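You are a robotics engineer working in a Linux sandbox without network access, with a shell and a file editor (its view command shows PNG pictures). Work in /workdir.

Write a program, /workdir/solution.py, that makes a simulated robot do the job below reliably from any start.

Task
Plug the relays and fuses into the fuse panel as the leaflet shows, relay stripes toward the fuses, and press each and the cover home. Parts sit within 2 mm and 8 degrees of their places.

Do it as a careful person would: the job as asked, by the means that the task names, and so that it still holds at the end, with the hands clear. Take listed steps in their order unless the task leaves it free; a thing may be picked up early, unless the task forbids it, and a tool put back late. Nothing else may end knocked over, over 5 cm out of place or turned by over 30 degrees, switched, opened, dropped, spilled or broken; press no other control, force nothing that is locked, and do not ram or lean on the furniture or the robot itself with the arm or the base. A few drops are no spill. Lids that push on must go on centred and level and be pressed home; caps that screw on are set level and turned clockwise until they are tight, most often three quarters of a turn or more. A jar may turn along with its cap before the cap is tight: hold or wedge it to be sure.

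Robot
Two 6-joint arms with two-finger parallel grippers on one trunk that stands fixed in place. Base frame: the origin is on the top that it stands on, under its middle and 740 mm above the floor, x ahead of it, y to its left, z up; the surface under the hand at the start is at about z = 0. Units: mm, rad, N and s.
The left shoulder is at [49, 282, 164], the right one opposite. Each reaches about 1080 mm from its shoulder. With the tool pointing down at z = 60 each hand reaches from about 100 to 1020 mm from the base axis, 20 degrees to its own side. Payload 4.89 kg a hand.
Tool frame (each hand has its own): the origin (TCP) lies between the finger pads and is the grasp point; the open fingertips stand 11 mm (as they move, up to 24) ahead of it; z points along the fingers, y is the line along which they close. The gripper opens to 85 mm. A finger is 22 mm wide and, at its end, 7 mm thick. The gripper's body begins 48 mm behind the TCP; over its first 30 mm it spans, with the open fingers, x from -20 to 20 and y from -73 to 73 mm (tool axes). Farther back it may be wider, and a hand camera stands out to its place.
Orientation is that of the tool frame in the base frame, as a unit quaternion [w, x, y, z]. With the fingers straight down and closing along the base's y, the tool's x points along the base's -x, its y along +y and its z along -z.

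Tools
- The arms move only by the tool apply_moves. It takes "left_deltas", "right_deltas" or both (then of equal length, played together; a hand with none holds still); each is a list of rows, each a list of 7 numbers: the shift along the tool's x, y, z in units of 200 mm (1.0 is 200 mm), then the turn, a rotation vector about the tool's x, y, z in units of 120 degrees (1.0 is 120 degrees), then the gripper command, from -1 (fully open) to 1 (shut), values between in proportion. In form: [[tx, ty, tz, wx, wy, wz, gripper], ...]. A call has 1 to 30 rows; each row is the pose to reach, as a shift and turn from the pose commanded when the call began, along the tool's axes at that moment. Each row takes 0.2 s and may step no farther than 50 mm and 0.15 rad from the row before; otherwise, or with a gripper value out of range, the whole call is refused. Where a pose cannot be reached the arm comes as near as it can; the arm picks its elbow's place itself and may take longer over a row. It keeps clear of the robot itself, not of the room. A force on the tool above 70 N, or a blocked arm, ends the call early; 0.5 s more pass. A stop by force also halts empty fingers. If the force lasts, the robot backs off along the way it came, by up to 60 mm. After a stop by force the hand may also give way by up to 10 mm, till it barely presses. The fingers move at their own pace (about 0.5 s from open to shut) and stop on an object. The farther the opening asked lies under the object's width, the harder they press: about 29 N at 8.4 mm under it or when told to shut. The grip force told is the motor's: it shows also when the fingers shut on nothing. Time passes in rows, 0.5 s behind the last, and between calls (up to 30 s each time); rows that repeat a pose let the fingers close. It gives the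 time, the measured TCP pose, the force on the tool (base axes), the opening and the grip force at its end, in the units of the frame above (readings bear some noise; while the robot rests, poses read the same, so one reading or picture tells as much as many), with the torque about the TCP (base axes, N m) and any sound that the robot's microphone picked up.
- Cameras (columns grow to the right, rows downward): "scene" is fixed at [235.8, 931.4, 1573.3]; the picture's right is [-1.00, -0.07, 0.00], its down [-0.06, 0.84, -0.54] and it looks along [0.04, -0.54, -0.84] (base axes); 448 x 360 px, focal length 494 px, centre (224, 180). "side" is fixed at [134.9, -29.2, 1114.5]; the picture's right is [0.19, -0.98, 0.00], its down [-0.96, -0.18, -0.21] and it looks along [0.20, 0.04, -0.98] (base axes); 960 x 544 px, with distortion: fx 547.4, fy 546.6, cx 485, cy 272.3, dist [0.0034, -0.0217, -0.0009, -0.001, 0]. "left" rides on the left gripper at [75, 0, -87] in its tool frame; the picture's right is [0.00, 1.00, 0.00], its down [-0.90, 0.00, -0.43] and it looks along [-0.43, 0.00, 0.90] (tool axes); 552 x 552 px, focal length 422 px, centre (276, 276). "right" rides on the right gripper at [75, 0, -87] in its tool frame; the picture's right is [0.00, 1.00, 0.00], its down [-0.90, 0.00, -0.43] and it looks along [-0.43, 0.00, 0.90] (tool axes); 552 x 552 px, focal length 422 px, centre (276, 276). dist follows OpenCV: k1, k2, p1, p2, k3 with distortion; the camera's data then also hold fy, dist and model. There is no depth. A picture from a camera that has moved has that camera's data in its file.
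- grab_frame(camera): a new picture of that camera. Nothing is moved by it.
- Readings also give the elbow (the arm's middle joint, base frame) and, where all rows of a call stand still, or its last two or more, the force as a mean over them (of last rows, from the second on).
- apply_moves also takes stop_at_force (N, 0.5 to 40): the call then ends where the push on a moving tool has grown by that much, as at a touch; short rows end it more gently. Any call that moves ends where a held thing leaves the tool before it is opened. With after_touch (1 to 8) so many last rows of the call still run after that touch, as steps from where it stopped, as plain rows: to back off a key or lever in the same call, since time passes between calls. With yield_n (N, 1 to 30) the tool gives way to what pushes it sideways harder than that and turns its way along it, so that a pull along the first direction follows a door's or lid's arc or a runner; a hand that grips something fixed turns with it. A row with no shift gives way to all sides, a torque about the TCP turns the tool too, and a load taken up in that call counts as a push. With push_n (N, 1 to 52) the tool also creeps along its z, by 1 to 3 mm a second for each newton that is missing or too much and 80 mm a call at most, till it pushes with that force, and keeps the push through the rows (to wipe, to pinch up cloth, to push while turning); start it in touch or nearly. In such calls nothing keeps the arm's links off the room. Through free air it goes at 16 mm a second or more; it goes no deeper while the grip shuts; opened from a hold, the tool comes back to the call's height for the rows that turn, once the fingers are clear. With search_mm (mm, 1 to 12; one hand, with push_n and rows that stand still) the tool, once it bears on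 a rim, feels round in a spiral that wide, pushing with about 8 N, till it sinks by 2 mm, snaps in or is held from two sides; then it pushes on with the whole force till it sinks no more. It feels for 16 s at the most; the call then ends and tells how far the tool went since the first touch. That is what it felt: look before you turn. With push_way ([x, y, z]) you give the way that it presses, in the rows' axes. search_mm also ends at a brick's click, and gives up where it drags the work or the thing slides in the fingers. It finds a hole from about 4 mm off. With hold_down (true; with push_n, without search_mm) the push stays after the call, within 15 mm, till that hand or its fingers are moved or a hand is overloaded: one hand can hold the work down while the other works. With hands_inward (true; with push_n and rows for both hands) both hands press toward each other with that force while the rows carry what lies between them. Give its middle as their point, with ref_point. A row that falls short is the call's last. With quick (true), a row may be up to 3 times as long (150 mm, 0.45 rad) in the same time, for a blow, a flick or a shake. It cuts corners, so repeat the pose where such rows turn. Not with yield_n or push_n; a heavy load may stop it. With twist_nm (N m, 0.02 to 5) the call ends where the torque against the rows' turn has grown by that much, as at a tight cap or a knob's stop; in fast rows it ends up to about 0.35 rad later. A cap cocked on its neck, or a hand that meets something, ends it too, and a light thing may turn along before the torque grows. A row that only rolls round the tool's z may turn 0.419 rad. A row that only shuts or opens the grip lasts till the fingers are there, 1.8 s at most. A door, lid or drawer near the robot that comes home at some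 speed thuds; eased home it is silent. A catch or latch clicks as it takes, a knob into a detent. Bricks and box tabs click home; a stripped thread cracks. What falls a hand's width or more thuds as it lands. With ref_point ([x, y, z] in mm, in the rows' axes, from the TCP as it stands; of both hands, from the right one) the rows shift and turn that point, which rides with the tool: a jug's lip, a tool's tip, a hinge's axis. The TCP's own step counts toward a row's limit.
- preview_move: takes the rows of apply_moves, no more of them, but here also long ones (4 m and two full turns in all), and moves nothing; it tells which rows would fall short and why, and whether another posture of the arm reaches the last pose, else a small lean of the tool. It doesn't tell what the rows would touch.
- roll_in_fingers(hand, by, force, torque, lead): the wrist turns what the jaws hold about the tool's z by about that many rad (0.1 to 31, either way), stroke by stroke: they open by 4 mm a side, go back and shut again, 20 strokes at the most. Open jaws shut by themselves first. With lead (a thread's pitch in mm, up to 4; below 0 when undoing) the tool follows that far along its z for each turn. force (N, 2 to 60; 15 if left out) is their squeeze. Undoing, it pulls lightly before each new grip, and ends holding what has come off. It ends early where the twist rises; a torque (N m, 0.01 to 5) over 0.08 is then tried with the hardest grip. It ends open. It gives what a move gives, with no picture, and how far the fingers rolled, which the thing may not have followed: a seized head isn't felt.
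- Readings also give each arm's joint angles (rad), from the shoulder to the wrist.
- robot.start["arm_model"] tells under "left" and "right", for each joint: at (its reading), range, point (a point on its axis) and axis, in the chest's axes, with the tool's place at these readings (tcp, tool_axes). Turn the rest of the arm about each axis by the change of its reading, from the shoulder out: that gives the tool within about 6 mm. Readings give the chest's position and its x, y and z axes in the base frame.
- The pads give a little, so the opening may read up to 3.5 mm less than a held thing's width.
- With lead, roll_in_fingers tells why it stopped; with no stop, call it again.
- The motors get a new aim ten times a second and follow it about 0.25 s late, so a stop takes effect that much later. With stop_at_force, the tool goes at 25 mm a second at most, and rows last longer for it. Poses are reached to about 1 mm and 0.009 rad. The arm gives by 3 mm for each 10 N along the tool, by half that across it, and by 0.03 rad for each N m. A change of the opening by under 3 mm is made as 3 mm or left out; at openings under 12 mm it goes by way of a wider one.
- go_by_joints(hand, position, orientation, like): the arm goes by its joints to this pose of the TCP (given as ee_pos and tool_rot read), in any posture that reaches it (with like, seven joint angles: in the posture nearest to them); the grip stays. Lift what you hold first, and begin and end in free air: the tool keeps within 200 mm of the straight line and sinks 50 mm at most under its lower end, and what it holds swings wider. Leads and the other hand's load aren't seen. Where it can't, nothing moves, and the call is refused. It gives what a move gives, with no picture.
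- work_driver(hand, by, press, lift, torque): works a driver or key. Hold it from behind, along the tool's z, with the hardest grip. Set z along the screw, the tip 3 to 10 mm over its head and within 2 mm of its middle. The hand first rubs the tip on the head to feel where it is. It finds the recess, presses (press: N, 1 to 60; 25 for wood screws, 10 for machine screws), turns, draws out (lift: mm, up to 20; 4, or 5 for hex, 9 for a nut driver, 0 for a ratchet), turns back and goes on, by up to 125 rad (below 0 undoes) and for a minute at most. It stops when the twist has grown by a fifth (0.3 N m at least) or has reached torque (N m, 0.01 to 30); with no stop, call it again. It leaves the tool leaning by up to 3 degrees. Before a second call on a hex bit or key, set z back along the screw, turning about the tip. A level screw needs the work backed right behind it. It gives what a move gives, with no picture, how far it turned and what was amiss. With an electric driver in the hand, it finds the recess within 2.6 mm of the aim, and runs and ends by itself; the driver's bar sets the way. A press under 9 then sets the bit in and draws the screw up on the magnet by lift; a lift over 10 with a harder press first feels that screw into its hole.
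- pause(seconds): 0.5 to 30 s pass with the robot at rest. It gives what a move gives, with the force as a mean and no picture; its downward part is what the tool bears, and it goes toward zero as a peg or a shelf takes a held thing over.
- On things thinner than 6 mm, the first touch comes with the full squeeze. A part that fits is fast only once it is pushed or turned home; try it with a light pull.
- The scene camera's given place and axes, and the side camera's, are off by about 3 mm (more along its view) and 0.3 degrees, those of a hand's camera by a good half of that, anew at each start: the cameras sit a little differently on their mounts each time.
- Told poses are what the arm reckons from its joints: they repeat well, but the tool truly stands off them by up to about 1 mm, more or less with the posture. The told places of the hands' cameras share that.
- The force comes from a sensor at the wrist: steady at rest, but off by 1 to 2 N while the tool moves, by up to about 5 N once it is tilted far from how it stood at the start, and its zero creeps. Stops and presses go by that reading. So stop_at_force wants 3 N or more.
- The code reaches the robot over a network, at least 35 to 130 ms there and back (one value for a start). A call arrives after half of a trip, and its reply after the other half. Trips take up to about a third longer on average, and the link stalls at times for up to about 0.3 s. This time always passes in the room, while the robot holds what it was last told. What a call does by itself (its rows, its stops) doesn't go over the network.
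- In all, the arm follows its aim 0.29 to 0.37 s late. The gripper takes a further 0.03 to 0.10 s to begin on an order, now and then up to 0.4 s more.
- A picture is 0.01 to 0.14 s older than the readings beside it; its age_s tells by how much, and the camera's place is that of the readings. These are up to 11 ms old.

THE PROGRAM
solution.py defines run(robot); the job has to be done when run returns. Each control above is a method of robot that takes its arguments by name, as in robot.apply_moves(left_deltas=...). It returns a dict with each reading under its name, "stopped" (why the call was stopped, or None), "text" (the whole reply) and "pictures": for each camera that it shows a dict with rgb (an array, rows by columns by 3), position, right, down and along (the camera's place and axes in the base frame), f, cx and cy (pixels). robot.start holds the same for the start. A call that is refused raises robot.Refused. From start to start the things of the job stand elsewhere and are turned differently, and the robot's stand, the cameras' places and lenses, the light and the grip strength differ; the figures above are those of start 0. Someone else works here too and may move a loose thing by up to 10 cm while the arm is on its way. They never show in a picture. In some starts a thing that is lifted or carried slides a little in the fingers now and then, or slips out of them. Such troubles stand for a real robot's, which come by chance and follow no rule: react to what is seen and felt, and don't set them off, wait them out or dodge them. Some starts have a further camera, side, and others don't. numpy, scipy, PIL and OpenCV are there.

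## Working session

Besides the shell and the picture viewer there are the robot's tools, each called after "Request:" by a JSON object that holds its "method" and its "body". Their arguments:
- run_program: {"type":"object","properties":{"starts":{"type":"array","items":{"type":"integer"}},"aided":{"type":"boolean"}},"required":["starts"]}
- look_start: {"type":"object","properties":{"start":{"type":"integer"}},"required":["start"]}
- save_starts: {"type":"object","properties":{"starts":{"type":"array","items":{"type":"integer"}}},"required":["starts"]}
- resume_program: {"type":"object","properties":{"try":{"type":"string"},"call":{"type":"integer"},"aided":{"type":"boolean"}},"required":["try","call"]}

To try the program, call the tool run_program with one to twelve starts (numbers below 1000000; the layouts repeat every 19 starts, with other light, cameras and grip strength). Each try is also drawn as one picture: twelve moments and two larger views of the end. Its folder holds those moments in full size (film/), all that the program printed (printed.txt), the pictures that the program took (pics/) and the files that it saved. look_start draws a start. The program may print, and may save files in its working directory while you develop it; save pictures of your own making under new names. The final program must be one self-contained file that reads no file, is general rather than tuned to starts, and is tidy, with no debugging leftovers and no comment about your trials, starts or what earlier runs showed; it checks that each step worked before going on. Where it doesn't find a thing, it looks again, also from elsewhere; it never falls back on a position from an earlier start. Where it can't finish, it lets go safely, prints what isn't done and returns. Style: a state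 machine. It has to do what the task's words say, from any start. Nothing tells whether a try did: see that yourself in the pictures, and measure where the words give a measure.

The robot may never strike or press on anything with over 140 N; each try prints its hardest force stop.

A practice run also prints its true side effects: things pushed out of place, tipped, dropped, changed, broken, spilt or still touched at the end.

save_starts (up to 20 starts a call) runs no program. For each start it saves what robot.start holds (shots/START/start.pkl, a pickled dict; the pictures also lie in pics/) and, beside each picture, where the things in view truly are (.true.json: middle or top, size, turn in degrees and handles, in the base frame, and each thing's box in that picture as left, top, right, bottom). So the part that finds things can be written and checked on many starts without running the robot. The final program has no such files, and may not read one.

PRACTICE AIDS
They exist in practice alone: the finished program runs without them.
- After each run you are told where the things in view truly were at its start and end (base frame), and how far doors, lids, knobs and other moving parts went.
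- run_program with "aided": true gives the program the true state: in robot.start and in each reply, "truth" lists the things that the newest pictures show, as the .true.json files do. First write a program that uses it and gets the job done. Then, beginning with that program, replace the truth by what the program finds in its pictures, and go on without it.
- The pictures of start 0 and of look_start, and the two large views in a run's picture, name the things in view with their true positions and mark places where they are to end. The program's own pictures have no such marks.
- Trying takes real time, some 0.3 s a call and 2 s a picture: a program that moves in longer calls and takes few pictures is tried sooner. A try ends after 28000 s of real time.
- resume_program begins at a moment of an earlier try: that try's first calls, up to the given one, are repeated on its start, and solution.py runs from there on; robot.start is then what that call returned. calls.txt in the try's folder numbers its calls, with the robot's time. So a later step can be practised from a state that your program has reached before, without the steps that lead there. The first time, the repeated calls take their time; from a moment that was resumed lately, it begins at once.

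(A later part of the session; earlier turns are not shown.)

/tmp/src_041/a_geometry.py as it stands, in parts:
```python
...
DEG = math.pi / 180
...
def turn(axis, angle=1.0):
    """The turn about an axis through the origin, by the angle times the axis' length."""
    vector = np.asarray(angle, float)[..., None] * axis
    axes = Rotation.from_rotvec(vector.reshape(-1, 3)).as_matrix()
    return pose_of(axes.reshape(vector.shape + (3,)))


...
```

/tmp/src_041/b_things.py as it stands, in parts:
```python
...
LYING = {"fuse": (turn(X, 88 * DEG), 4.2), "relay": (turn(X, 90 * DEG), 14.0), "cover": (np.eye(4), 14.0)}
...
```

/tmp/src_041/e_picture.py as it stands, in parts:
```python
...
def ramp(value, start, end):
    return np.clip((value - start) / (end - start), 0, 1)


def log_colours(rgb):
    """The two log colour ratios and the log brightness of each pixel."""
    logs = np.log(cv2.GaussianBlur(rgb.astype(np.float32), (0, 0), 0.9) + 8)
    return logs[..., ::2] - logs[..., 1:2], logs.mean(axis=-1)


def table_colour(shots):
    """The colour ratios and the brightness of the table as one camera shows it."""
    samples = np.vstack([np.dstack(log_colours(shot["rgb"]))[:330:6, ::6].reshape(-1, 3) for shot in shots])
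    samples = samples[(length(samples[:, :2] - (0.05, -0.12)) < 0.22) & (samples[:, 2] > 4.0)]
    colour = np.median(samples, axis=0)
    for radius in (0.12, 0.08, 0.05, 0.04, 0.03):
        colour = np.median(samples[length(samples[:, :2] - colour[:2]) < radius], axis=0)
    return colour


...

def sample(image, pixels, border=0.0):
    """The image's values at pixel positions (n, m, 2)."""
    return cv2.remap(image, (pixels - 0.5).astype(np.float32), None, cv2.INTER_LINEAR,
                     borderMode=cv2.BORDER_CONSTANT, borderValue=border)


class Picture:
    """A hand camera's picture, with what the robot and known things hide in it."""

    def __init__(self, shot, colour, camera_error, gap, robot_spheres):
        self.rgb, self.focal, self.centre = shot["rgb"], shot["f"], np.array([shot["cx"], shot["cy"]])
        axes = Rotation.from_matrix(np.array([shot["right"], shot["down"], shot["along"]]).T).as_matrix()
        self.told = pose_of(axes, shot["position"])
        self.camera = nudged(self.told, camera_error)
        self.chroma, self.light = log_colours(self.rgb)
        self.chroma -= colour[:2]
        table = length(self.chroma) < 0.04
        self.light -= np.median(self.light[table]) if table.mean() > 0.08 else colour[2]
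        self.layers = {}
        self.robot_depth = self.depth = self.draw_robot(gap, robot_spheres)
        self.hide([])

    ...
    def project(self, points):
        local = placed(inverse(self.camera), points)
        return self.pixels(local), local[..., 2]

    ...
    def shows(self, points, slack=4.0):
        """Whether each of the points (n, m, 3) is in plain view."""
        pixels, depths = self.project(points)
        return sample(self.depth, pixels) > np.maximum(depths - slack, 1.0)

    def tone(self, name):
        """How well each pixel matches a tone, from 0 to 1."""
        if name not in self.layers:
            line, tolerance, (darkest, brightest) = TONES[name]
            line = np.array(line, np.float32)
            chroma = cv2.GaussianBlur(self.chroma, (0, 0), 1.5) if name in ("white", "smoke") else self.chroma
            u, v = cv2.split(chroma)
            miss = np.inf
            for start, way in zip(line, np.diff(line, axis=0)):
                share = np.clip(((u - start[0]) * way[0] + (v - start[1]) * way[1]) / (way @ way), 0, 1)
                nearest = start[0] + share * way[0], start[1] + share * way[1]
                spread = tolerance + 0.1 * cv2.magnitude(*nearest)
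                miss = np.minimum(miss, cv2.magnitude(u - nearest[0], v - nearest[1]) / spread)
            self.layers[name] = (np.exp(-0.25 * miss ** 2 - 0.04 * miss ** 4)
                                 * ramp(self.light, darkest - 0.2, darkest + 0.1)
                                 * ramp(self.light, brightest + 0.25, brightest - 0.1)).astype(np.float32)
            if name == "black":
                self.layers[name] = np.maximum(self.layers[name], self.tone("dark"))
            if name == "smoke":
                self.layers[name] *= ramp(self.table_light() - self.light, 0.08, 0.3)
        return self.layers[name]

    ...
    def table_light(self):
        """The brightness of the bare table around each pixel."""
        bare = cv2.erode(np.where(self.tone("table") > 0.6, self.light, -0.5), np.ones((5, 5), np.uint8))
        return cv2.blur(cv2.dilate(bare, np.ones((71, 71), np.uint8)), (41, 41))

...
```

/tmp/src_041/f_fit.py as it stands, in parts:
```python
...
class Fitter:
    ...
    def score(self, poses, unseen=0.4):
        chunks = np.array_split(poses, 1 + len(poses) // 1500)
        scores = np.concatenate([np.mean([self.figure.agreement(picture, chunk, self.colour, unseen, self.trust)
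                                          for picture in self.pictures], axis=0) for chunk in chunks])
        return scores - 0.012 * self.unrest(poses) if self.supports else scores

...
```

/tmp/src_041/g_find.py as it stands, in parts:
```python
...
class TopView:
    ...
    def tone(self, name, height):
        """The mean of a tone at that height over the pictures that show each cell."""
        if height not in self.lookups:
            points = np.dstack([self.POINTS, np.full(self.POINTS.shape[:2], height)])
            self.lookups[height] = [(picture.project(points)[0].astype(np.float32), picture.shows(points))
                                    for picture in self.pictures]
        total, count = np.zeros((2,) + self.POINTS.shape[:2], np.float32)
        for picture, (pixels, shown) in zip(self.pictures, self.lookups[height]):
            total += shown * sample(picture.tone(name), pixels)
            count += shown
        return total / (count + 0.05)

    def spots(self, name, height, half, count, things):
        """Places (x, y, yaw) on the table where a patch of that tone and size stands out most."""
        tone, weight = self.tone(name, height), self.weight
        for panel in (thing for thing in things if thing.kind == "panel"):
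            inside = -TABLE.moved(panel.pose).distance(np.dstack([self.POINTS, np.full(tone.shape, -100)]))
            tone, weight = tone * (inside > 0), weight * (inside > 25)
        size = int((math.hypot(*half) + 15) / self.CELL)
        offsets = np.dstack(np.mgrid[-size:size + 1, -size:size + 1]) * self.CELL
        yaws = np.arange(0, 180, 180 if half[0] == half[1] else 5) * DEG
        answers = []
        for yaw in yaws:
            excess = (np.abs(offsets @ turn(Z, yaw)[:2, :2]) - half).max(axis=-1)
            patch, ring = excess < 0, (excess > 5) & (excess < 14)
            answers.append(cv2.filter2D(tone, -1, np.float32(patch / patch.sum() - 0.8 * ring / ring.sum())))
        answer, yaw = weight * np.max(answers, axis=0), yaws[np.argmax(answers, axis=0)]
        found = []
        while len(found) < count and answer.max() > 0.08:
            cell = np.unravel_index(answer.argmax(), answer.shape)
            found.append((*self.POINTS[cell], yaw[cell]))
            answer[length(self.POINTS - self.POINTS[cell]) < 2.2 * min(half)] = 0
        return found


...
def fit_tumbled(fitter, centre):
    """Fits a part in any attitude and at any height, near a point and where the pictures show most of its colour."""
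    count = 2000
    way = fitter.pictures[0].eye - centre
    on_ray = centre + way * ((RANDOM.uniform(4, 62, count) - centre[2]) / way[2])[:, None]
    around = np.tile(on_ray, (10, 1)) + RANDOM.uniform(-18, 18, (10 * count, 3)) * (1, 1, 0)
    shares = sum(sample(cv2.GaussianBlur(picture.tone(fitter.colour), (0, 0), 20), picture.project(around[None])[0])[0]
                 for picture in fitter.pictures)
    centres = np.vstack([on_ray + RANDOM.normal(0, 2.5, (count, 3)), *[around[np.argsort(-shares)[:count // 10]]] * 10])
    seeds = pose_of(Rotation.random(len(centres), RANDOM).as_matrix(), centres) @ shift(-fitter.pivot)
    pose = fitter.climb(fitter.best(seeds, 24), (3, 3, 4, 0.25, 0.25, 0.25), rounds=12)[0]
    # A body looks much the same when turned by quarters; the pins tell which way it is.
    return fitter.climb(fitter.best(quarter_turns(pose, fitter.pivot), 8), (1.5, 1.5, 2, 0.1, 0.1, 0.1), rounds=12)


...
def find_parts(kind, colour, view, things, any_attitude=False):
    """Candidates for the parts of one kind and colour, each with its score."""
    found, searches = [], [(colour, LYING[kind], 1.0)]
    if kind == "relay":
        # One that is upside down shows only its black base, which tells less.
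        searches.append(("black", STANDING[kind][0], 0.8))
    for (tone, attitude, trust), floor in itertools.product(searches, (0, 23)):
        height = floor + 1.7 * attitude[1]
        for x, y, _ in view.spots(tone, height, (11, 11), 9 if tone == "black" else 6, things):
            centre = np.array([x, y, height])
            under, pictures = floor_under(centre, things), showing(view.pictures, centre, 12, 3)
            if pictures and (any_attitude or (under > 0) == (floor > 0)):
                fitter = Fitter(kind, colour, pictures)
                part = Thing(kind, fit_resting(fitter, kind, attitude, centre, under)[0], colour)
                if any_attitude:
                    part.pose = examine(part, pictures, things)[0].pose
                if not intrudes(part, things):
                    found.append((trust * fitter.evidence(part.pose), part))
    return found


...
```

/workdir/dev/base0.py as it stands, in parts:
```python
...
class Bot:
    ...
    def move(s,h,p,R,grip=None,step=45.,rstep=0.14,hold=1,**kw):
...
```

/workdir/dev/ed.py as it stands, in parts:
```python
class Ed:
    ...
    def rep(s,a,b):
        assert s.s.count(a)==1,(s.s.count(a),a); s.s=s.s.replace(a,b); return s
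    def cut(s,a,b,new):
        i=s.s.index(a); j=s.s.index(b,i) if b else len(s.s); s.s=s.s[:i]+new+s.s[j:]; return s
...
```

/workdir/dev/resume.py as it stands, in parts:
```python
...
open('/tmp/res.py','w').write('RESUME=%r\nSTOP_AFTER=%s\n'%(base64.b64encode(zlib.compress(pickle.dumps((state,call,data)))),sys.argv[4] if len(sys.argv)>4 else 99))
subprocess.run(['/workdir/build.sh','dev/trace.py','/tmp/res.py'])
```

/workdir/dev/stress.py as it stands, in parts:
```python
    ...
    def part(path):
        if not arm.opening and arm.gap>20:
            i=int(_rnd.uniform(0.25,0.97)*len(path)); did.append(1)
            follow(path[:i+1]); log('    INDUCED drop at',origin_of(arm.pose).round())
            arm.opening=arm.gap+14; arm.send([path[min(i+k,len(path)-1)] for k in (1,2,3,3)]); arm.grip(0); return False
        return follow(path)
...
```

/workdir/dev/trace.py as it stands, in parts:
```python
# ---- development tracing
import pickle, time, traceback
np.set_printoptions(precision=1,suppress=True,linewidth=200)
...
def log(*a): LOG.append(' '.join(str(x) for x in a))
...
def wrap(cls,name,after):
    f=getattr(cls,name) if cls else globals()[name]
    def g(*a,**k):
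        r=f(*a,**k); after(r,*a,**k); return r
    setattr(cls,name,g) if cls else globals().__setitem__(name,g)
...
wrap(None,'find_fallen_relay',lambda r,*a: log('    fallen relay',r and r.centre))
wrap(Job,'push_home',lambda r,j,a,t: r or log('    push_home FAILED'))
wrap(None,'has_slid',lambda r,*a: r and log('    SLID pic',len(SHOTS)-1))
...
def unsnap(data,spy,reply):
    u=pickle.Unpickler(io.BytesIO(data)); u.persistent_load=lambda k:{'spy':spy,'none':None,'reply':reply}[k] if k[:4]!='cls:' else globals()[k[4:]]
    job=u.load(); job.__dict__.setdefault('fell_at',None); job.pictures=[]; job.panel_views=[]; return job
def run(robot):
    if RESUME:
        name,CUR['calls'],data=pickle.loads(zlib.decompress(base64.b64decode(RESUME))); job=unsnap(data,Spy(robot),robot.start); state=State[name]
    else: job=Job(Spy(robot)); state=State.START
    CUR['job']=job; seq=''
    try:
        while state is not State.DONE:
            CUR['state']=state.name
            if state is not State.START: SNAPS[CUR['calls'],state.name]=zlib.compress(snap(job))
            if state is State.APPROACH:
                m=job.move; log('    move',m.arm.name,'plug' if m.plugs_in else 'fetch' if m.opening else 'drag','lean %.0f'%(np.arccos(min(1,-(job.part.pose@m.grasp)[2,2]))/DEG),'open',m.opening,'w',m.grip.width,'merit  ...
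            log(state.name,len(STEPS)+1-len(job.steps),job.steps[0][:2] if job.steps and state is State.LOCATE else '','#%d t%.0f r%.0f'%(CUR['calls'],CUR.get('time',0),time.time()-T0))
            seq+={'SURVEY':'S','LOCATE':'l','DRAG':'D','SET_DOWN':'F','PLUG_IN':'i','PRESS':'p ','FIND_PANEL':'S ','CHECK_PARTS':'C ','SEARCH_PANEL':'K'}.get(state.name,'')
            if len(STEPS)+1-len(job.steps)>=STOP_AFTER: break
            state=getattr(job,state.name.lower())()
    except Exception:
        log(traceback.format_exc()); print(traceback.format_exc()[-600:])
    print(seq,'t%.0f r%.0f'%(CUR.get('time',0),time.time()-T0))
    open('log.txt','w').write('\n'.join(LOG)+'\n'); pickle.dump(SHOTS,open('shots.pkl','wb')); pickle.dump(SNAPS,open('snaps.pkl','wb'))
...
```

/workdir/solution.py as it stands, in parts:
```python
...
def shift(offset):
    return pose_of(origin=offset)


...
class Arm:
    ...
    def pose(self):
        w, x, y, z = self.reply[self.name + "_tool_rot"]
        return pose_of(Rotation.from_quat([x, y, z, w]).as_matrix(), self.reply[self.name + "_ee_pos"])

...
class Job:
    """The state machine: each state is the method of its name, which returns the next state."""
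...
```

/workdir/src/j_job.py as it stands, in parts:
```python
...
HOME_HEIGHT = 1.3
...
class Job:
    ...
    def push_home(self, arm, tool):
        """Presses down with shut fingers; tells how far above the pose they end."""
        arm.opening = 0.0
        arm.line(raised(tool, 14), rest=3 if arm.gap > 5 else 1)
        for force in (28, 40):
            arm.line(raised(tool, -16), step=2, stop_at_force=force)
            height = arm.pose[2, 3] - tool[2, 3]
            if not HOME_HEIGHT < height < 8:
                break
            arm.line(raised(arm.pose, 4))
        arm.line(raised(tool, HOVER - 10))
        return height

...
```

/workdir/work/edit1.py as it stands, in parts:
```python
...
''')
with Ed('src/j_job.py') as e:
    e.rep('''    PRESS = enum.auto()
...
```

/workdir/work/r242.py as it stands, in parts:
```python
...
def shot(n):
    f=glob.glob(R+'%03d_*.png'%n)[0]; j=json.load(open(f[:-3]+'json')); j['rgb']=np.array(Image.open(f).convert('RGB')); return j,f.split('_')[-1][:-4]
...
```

```bash
cd /workdir; grep -n "border" src/*.py | cut -c1-160; grep -n "def sphere_gaps" -A8 src/*.py; cat > work/edit2.py <<'EOF'
import sys; sys.path.insert(0,'dev')
from ed import Ed
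with Ed('src/e_picture.py') as e:
    e.cut('def sample(image','class Picture','''def sample(image, pixels):
    """The image's values at pixel positions (n, m, 2), 0 outside it. Bytes stand for shares of 255."""
    values = cv2.remap(image, (pixels - 0.5).astype(np.float32), None, cv2.INTER_LINEAR)
    return values / np.float32(255) if image.dtype == np.uint8 else values


''')
    e.rep('''        self.rgb, self.focal, self.centre = shot["rgb"], shot["f"], np.array([shot["cx"], shot["cy"]])''',
          '''        self.focal, self.centre = shot["f"], np.array([shot["cx"], shot["cy"]])''')
    e.rep('log_colours(self.rgb)','log_colours(shot["rgb"])')
    e.rep('''matches a tone, from 0 to 1."""''','''matches a tone, from 0 to 255."""''')
    e.cut('''            self.layers[name] = (np.exp(''','''        return self.layers[name]''','''            match = (255 * np.exp(-0.25 * miss ** 2 - 0.04 * miss ** 4) * ramp(self.light, darkest - 0.2, darkest + 0.1)
                     * ramp(self.light, brightest + 0.25, brightest - 0.1))
            if name == "black":
                match = np.maximum(match, self.tone("dark"))
            if name == "smoke":
                match *= ramp(self.table_light() - self.light, 0.08, 0.3)
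            self.layers[name] = np.uint8(match + 0.5)
''')
    e.rep('self.tone("table") > 0.6,','self.tone("table") > 153,')
with Ed('src/g_find.py') as e:
    e.cut('''        if height not in self.lookups:''','''    def spots(''','''        if height not in self.lookups:
            self.lookups[height] = [self.lookup(picture, height) for picture in self.pictures]
        total, count = np.zeros((2,) + self.POINTS.shape[:2], np.float32)
        for picture, (window, pixels, shown) in zip(self.pictures, self.lookups[height]):
            total[window] += shown * sample(picture.tone(name), pixels)
            count[window] += shown
        return total / (count + 0.05)

    def lookup(self, picture, height):
        """The window of cells that a picture covers at that height, their pixel positions, and which it shows."""
        points = np.dstack([self.POINTS, np.full(self.POINTS.shape[:2], height)])
        shown = picture.shows(points)
        window, = ndimage.find_objects(np.uint8(shown)) or [np.s_[:1, :1]]
        return window, np.float32(picture.project(points[window])[0]), shown[window]

''')
    e.cut('''        yaws = np.arange(0, 180, 180 if half[0]''','''        found = []
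        while len''','''        answer, yaw = np.zeros((2,) + tone.shape)
        for angle in np.arange(0, 180, 180 if half[0] == half[1] else 5) * DEG:
            excess = (np.abs(offsets @ turn(Z, angle)[:2, :2]) - half).max(axis=-1)
            patch, ring = excess < 0, (excess > 5) & (excess < 14)
            contrast = weight * cv2.filter2D(tone, -1, np.float32(patch / patch.sum() - 0.8 * ring / ring.sum()))
            answer, yaw = np.maximum(answer, contrast), np.where(contrast > answer, angle, yaw)
''')
    e.rep('height = floor + 1.7 * attitude[1]','height = floor + 1.7 * LYING[kind][1]')
    e.rep('''    shares = sum(sample(cv2.GaussianBlur(picture.tone(fitter.colour), (0, 0), 20), picture.project(around[None])[0])[0]
                 for picture in fitter.pictures)
''','''    shares = sum(sample(cv2.GaussianBlur(np.float32(picture.tone(fitter.colour)), (0, 0), 20),
                        picture.project(around[None])[0])[0] for picture in fitter.pictures)
''')
with Ed('src/f_fit.py') as e:
    e.rep('len(poses) // 1500','len(poses) // 400')
with Ed('dev/trace.py') as e:
    e.rep("'#%d t%.0f r%.0f'%(CUR['calls'],CUR.get('time',0),time.time()-T0))","'#%d t%.0f r%.0f m%d'%(CUR['calls'],CUR.get('time',0),time.time()-T0,resource.getrusage(0).ru_maxrss//1024))")
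    e.rep("import pickle, time, traceback","import pickle, time, traceback, resource")
    e.rep("print(seq,'t%.0f r%.0f'%(CUR.get('time',0),time.time()-T0))","print(seq,'t%.0f r%.0f m%d'%(CUR.get('time',0),time.time()-T0,resource.getrusage(0).ru_maxrss//1024))")
    e.rep("wrap(Job,'push_home',lambda r,j,a,t: r or log('    push_home FAILED'))","wrap(Job,'push_home',lambda r,j,a,t: log('    height %.1f'%r,'' if -3<r<=HOME_HEIGHT else 'push_home FAILED'))")
    e.rep("'PRESS':'p ',","'PRESS_PART':'p ','PRESS_COVER':'P ',")
    e.rep("job.pictures=[]; job.panel_views=[]; return job","job.pictures=[]; job.panel_views=[]; [a.__dict__.setdefault('heard_snap',False) for a in job.rig.arms]; return job")
EOF
python3 work/edit2.py;  OMP_NUM_THREADS=1 timeout 500 python3 work/r242.py
```

```text
src/e_picture.py:71:def sample(image, pixels, border=0.0):
src/e_picture.py:74:                     borderMode=cv2.BORDER_CONSTANT, borderValue=border)
src/c_body.py:43:def sphere_gaps(a, b):
src/c_body.py-44-    """The least gap between two sets of spheres, for each entry of the stack."""
src/c_body.py-45-    first, second = a[..., :3], b[..., :3]
src/c_body.py-46-    squares = (dot(first, first)[..., :, None] + dot(second, second)[..., None, :]
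src/c_body.py-47-               - 2 * first @ np.swapaxes(second, -1, -2))
src/c_body.py-48-    return (np.sqrt(np.maximum(squares, 0)) - a[..., :, None, 3] - b[..., None, :, 3]).min(axis=(-2, -1))
src/c_body.py-49-
src/c_body.py-50-
src/c_body.py-51-class Chain:
rss 114
rss 207
[316.57 -12.53  13.  ] rss 279
rss 356
rss 454
[304.5  -59.57  40.  ] 20.88321089744568 rss 469
```

```bash
cd /workdir; cat dev/resume.py; cat build.sh; OMP_NUM_THREADS=1 timeout 550 python3 dev/resurvey.py 037_start224 037_start229 041_start246 2>&1 | cut -c1-220; grep -n "^NOTE_PANEL" runs/037_start22[4-8]/log.txt
```

```text
# usage: resume.py RUN CALL STATE [STOP_AFTER]  -> builds solution.py
import sys,pickle,zlib,base64,subprocess
run,call,state=sys.argv[1],int(sys.argv[2]),sys.argv[3]
data=zlib.decompress(pickle.load(open(f'/workdir/runs/{run}/snaps.pkl','rb'))[call,state])
open('/tmp/res.py','w').write('RESUME=%r\nSTOP_AFTER=%s\n'%(base64.b64encode(zlib.compress(pickle.dumps((state,call,data)))),sys.argv[4] if len(sys.argv)>4 else 99))
subprocess.run(['/workdir/build.sh','dev/trace.py','/tmp/res.py'])
#!/bin/bash
# usage: build.sh [extra dev files]  -> solution.py
cd /workdir
cat src/[a-z]_*.py "$@" > solution.py
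python3 -c "import ast;ast.parse(open('/workdir/solution.py').read())"
037_start224 0 11s blocks 2 MISS [] FALSE [] least true 0.51
037_start229 0 11s blocks 2 MISS [] FALSE [] least true 0.65
037_start229 100 5s blocks 2 MISS [] FALSE [] least true 0.72
037_start229 118 5s blocks 2 MISS [] FALSE [] least true 0.71
037_start229 136 5s blocks 2 MISS [] FALSE [] least true 0.63
041_start246 0 11s blocks 2 MISS [] FALSE [] least true 0.57
041_start246 58 8s blocks 2 MISS [('white relay', 369, 31, 0)] FALSE [('white relay', 371, 17, 40, 0.58)] least true 0.65
041_start246 89 7s blocks 2 MISS [] FALSE [] least true 0.67
041_start246 151 5s blocks 2 MISS [('orange fuse', 376, -33, 0)] FALSE [('orange fuse', 373, -24, 30, 0.73)] least true 0.65
041_start246 180 5s blocks 2 MISS [('orange fuse', 358, -25, 0)] FALSE [('orange fuse', 363, -19, 30, 0.58)] least true 0.70
041_start246 215 4s blocks 2 MISS [('red fuse', 376, 101, 0)] FALSE [('red fuse', 371, 88, 30, 0.76)] least true 0.65
041_start246 244 31s blocks 2 MISS [] FALSE [] least true 0.59
041_start246 272 4s blocks 2 MISS [('blue fuse', 355, -37, 0)] FALSE [('blue fuse', 358, -46, 30, 0.51)] least true 0.72
runs/037_start224/log.txt:310:NOTE_PANEL 13  #759 t1441 r549
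runs/037_start225/log.txt:398:NOTE_PANEL 13  #1029 t1974 r803
runs/037_start226/log.txt:346:NOTE_PANEL 13  #895 t1746 r693
runs/037_start227/log.txt:289:NOTE_PANEL 13  #715 t1323 r543
runs/037_start228/log.txt:415:NOTE_PANEL 13  #1067 t1932 r772
```

```bash
cd /workdir; cat > dev/coveroff.sh <<'EOF'
#!/bin/bash
# coveroff.sh RUN CALL OFFSET
python3 dev/resume.py $1 $2 NOTE_PANEL
cat >> solution.py <<EOT

def _pick(self):
    if not CUR.get('offed') and self.move.plugs_in:
        CUR['offed']=1; self.part.pose=self.part.pose@shift($3*Y); log('    INDUCED offset',$3)
    return _old_pick(self)
_old_pick=Job.pick; Job.pick=_pick
EOT
EOF
chmod +x dev/coveroff.sh; dev/coveroff.sh 037_start227 715 4.0; tail -8 solution.py | cut -c1-150
```

```text
RESUME=b'eJzVWXtUFNcZ57HLEh/BR0SLNhKjUXoai28k4gwgkLgCAgpVm+DsMsvdZXZnO7sLbk6t+OClU0EdTeIzVsiJxqLVqljBAWMUgqIGn+UUbMLRmFhRQzwJoPTOa9VdhldIezp/7P3mft+98
STOP_AFTER=99

def _pick(self):
    if not CUR.get('offed') and self.move.plugs_in:
        CUR['offed']=1; self.part.pose=self.part.pose@shift(4.0*Y); log('    INDUCED offset',4.0)
    return _old_pick(self)
_old_pick=Job.pick; Job.pick=_pick
```

Request:
{"method": "resume_program", "body": {"try": "037_start227", "call": 715, "aided": true}}

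```text
start 227: the program ran to its end; ended at 1489 s after 97 calls; force stops 0; side effects: none; picture: runs/042_start227/film.png
truly, at the start (base frame, mm): black relay middle [465.0, 361.0, 14.0], turned -99.0 degrees; blue relay middle [253.0, 129.0, 14.0], turned 113.0 degrees; black relay middle [381.0, 192.0, 20.0], turned 62.0 degrees; white relay middle [280.0, 278.0, 14.0], turned -75.0 degrees; blue relay middle [272.0, 184.0, 14.0], turned 12.0 degrees; green fuse middle [220.0, 26.0, 4.0], turned -164.0 degrees; yellow fuse middle [222.0, -348.0, 4.0], turned 46.0 degrees; red fuse middle [312.0, -345.0, 4.0], turned 41.0 degrees; green fuse middle [217.0, -232.0, 4.0], turned 5.0 degrees; orange fuse middle [454.0, -362.0, 4.0], turned 119.0 degrees; blue fuse middle [523.0, -327.0, 4.0], turned 160.0 degrees; yellow fuse middle [507.0, -266.0, 4.0], turned 4.0 degrees; orange fuse middle [226.0, -49.0, 4.0], turned 15.0 degrees; fuse cover middle [498.0, 107.0, 14.0], turned -106.0 degrees; fuse block middle [370.0, -235.0, 11.0], turned -90.0 degrees; leaflet middle [669.0, -17.0, 133.0], turned -90.0 degrees
truly, at the end (base frame, mm): black relay middle [404.0, 136.0, 34.0], turned -89.0 degrees; blue relay middle [404.0, -56.0, 34.0], turned -90.0 degrees; black relay middle [404.0, 40.0, 34.0], turned -90.0 degrees; white relay middle [404.0, -8.0, 34.0], turned -90.0 degrees; blue relay middle [404.0, 88.0, 34.0], turned -90.0 degrees; green fuse middle [340.0, 135.0, 31.0], turned -90.0 degrees; yellow fuse middle [340.0, 107.0, 31.0], turned -90.0 degrees; red fuse middle [340.0, 80.0, 31.0], turned -90.0 degrees; green fuse middle [340.0, 53.0, 31.0], turned 90.0 degrees; orange fuse middle [340.0, 27.0, 31.0],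 turned -90.0 degrees; blue fuse middle [340.0, 0.0, 31.0], turned -90.0 degrees; yellow fuse middle [340.0, -27.0, 31.0], turned -90.0 degrees; orange fuse middle [340.0, -54.0, 31.0], turned -90.0 degrees; fuse cover middle [340.0, 40.0, 40.0], turned -90.0 degrees
All parts and the cover are pressed home.
liP iP  t1489 r431 m184
```

```bash
cd /workdir; grep -v -E "^(PLAN|APPROACH|PICK|CARRY)" runs/042_start227/log.txt | sed 's/  */ /g' | cut -c1-130; dev/coveroff.sh 037_start227 715 -8.5
```

```text
NOTE_PANEL 13 #715 t0 r370 m98
LOCATE 13 ('cover', '') #733 t1353 r380 m145
 examine pic 4 [498.2 106.1 14. ] z [ 0. 0. 10.] ev 0.72 False
 examine pic 5 [498. 105.7 14. ] z [ 0. 0. 10.] ev 0.67 True
 move left plug lean 0 open 58.0 w 42.0 merit 2.29 to [339.4 39. 26. ]
 INDUCED offset 4.0
PLUG_IN 13 #752 t1388 r395 m184
 #754 l [340.2 38.5 53.8] F [ 1.2 -1.3 0.3] gap 42.0 8 stop off [0.8 0.2 2.7]
 #755 l [340.2 38.3 53.7] F [-0.1 -0.7 1.3] gap 42.0 8 stop off [ 0.8 -0. 2.6]
 #756 l [340.8 38.4 53.4] F [ 0.1 -0.3 2.7] gap 42.0 13 stop off [1.4 0.1 2.3]
PRESS_COVER 13 #758 t1400 r399 m184
 #762 l [340.3 39.1 80.5] F [ 0.8 -1.3 2.6] gap 0.0 28 stop 
 #764 l [339.7 39.7 80.5] F [ 0.1 -0.2 3.2] gap 0.0 40 stop 
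 height 3.0 push_home FAILED
 #770 l [340.5 -46.1 78.8] F [ 0.7 -0.3 1.7] gap 0.0 28 stop 
 height 1.3 
 #775 l [340.2 124.3 82.4] F [ 1. -1.1 2.5] gap 0.0 28 stop 
 #777 l [340.6 124.3 82.5] F [ 0.2 -0.9 4. ] gap 0.0 40 stop 
 height 5.0 push_home FAILED
 move left plug lean 0 open 58.0 w 42.0 merit 2.08 to [339.4 39. 26. ]
PLUG_IN 13 #789 t1447 r418 m184
 #791 l [340. 39.8 52.1] F [0.4 0.7 0.7] gap 42.0 8 stop off [0.7 0.1 1.4]
PRESS_COVER 13 #793 t1455 r420 m184
 #797 l [340.2 38.9 77.9] F [ 1.3 -0.6 2.2] gap 0.0 28 stop heard: snap
 height 0.4 
 #802 l [340.1 -46.2 77.9] F [ 0.6 -1.2 2.5] gap 0.0 28 stop 
 height 0.4 
 #807 l [340.5 124.2 77.8] F [ 1.5 -1.1 2.6] gap 0.0 28 stop 
 height 0.3 
FINISH 14 #808 t1480 r429 m184
```

Request:
{"method": "resume_program", "body": {"try": "037_start227", "call": 715, "aided": true}}

```text
start 227: the program ran to its end; ended at 1570 s after 131 calls; force stops 0; side effects: none; picture: runs/043_start227/film.png
truly, at the start (base frame, mm): black relay middle [465.0, 361.0, 14.0], turned -99.0 degrees; blue relay middle [253.0, 129.0, 14.0], turned 113.0 degrees; black relay middle [381.0, 192.0, 20.0], turned 62.0 degrees; white relay middle [280.0, 278.0, 14.0], turned -75.0 degrees; blue relay middle [272.0, 184.0, 14.0], turned 12.0 degrees; green fuse middle [220.0, 26.0, 4.0], turned -164.0 degrees; yellow fuse middle [222.0, -348.0, 4.0], turned 46.0 degrees; red fuse middle [312.0, -345.0, 4.0], turned 41.0 degrees; green fuse middle [217.0, -232.0, 4.0], turned 5.0 degrees; orange fuse middle [454.0, -362.0, 4.0], turned 119.0 degrees; blue fuse middle [523.0, -327.0, 4.0], turned 160.0 degrees; yellow fuse middle [507.0, -266.0, 4.0], turned 4.0 degrees; orange fuse middle [226.0, -49.0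, 4.0], turned 15.0 degrees; fuse cover middle [498.0, 107.0, 14.0], turned -106.0 degrees; fuse block middle [370.0, -235.0, 11.0], turned -90.0 degrees; leaflet middle [669.0, -17.0, 133.0], turned -90.0 degrees
truly, at the end (base frame, mm): black relay middle [404.0, 136.0, 34.0], turned -89.0 degrees; blue relay middle [404.0, -56.0, 34.0], turned -90.0 degrees; black relay middle [404.0, 40.0, 34.0], turned -90.0 degrees; white relay middle [404.0, -8.0, 34.0], turned -90.0 degrees; blue relay middle [404.0, 88.0, 34.0], turned -90.0 degrees; green fuse middle [340.0, 135.0, 31.0], turned -90.0 degrees; yellow fuse middle [340.0, 107.0, 31.0], turned -90.0 degrees; red fuse middle [340.0, 80.0, 31.0], turned -90.0 degrees; green fuse middle [340.0, 53.0, 31.0], turned 90.0 degrees; orange fuse middle [340.0, 27.0, 31.0], turned -90.0 degrees; blue fuse middle [340.0, 0.0, 31.0], turned -90.0 degrees; yellow fuse middle [340.0, -27.0, 31.0], turned -90.0 degrees; orange fuse middle [340.0, -54.0, 31.0], turned -90.0 degrees; fuse cover middle [340.0, 40.0, 40.0], turned -90.0 degrees
All parts and the cover are pressed home.
liP KFliP  t1570 r103 m356
```

```bash
cd /workdir; python3 - <<'EOF'
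import sys; sys.path.insert(0,'dev')
from ed import Ed
with Ed('src/j_job.py') as e:
    e.rep('''            if not HOME_HEIGHT < height < 8:
''','''            if height > 8 or height <= HOME_HEIGHT and arm.heard_snap:
''')
EOF
./build.sh dev/trace.py; awk 'length>120' src/*.py; python3 -m pyflakes solution.py 2>&1 | head -5
```

```text
python3.13: No module named pyflakes
```

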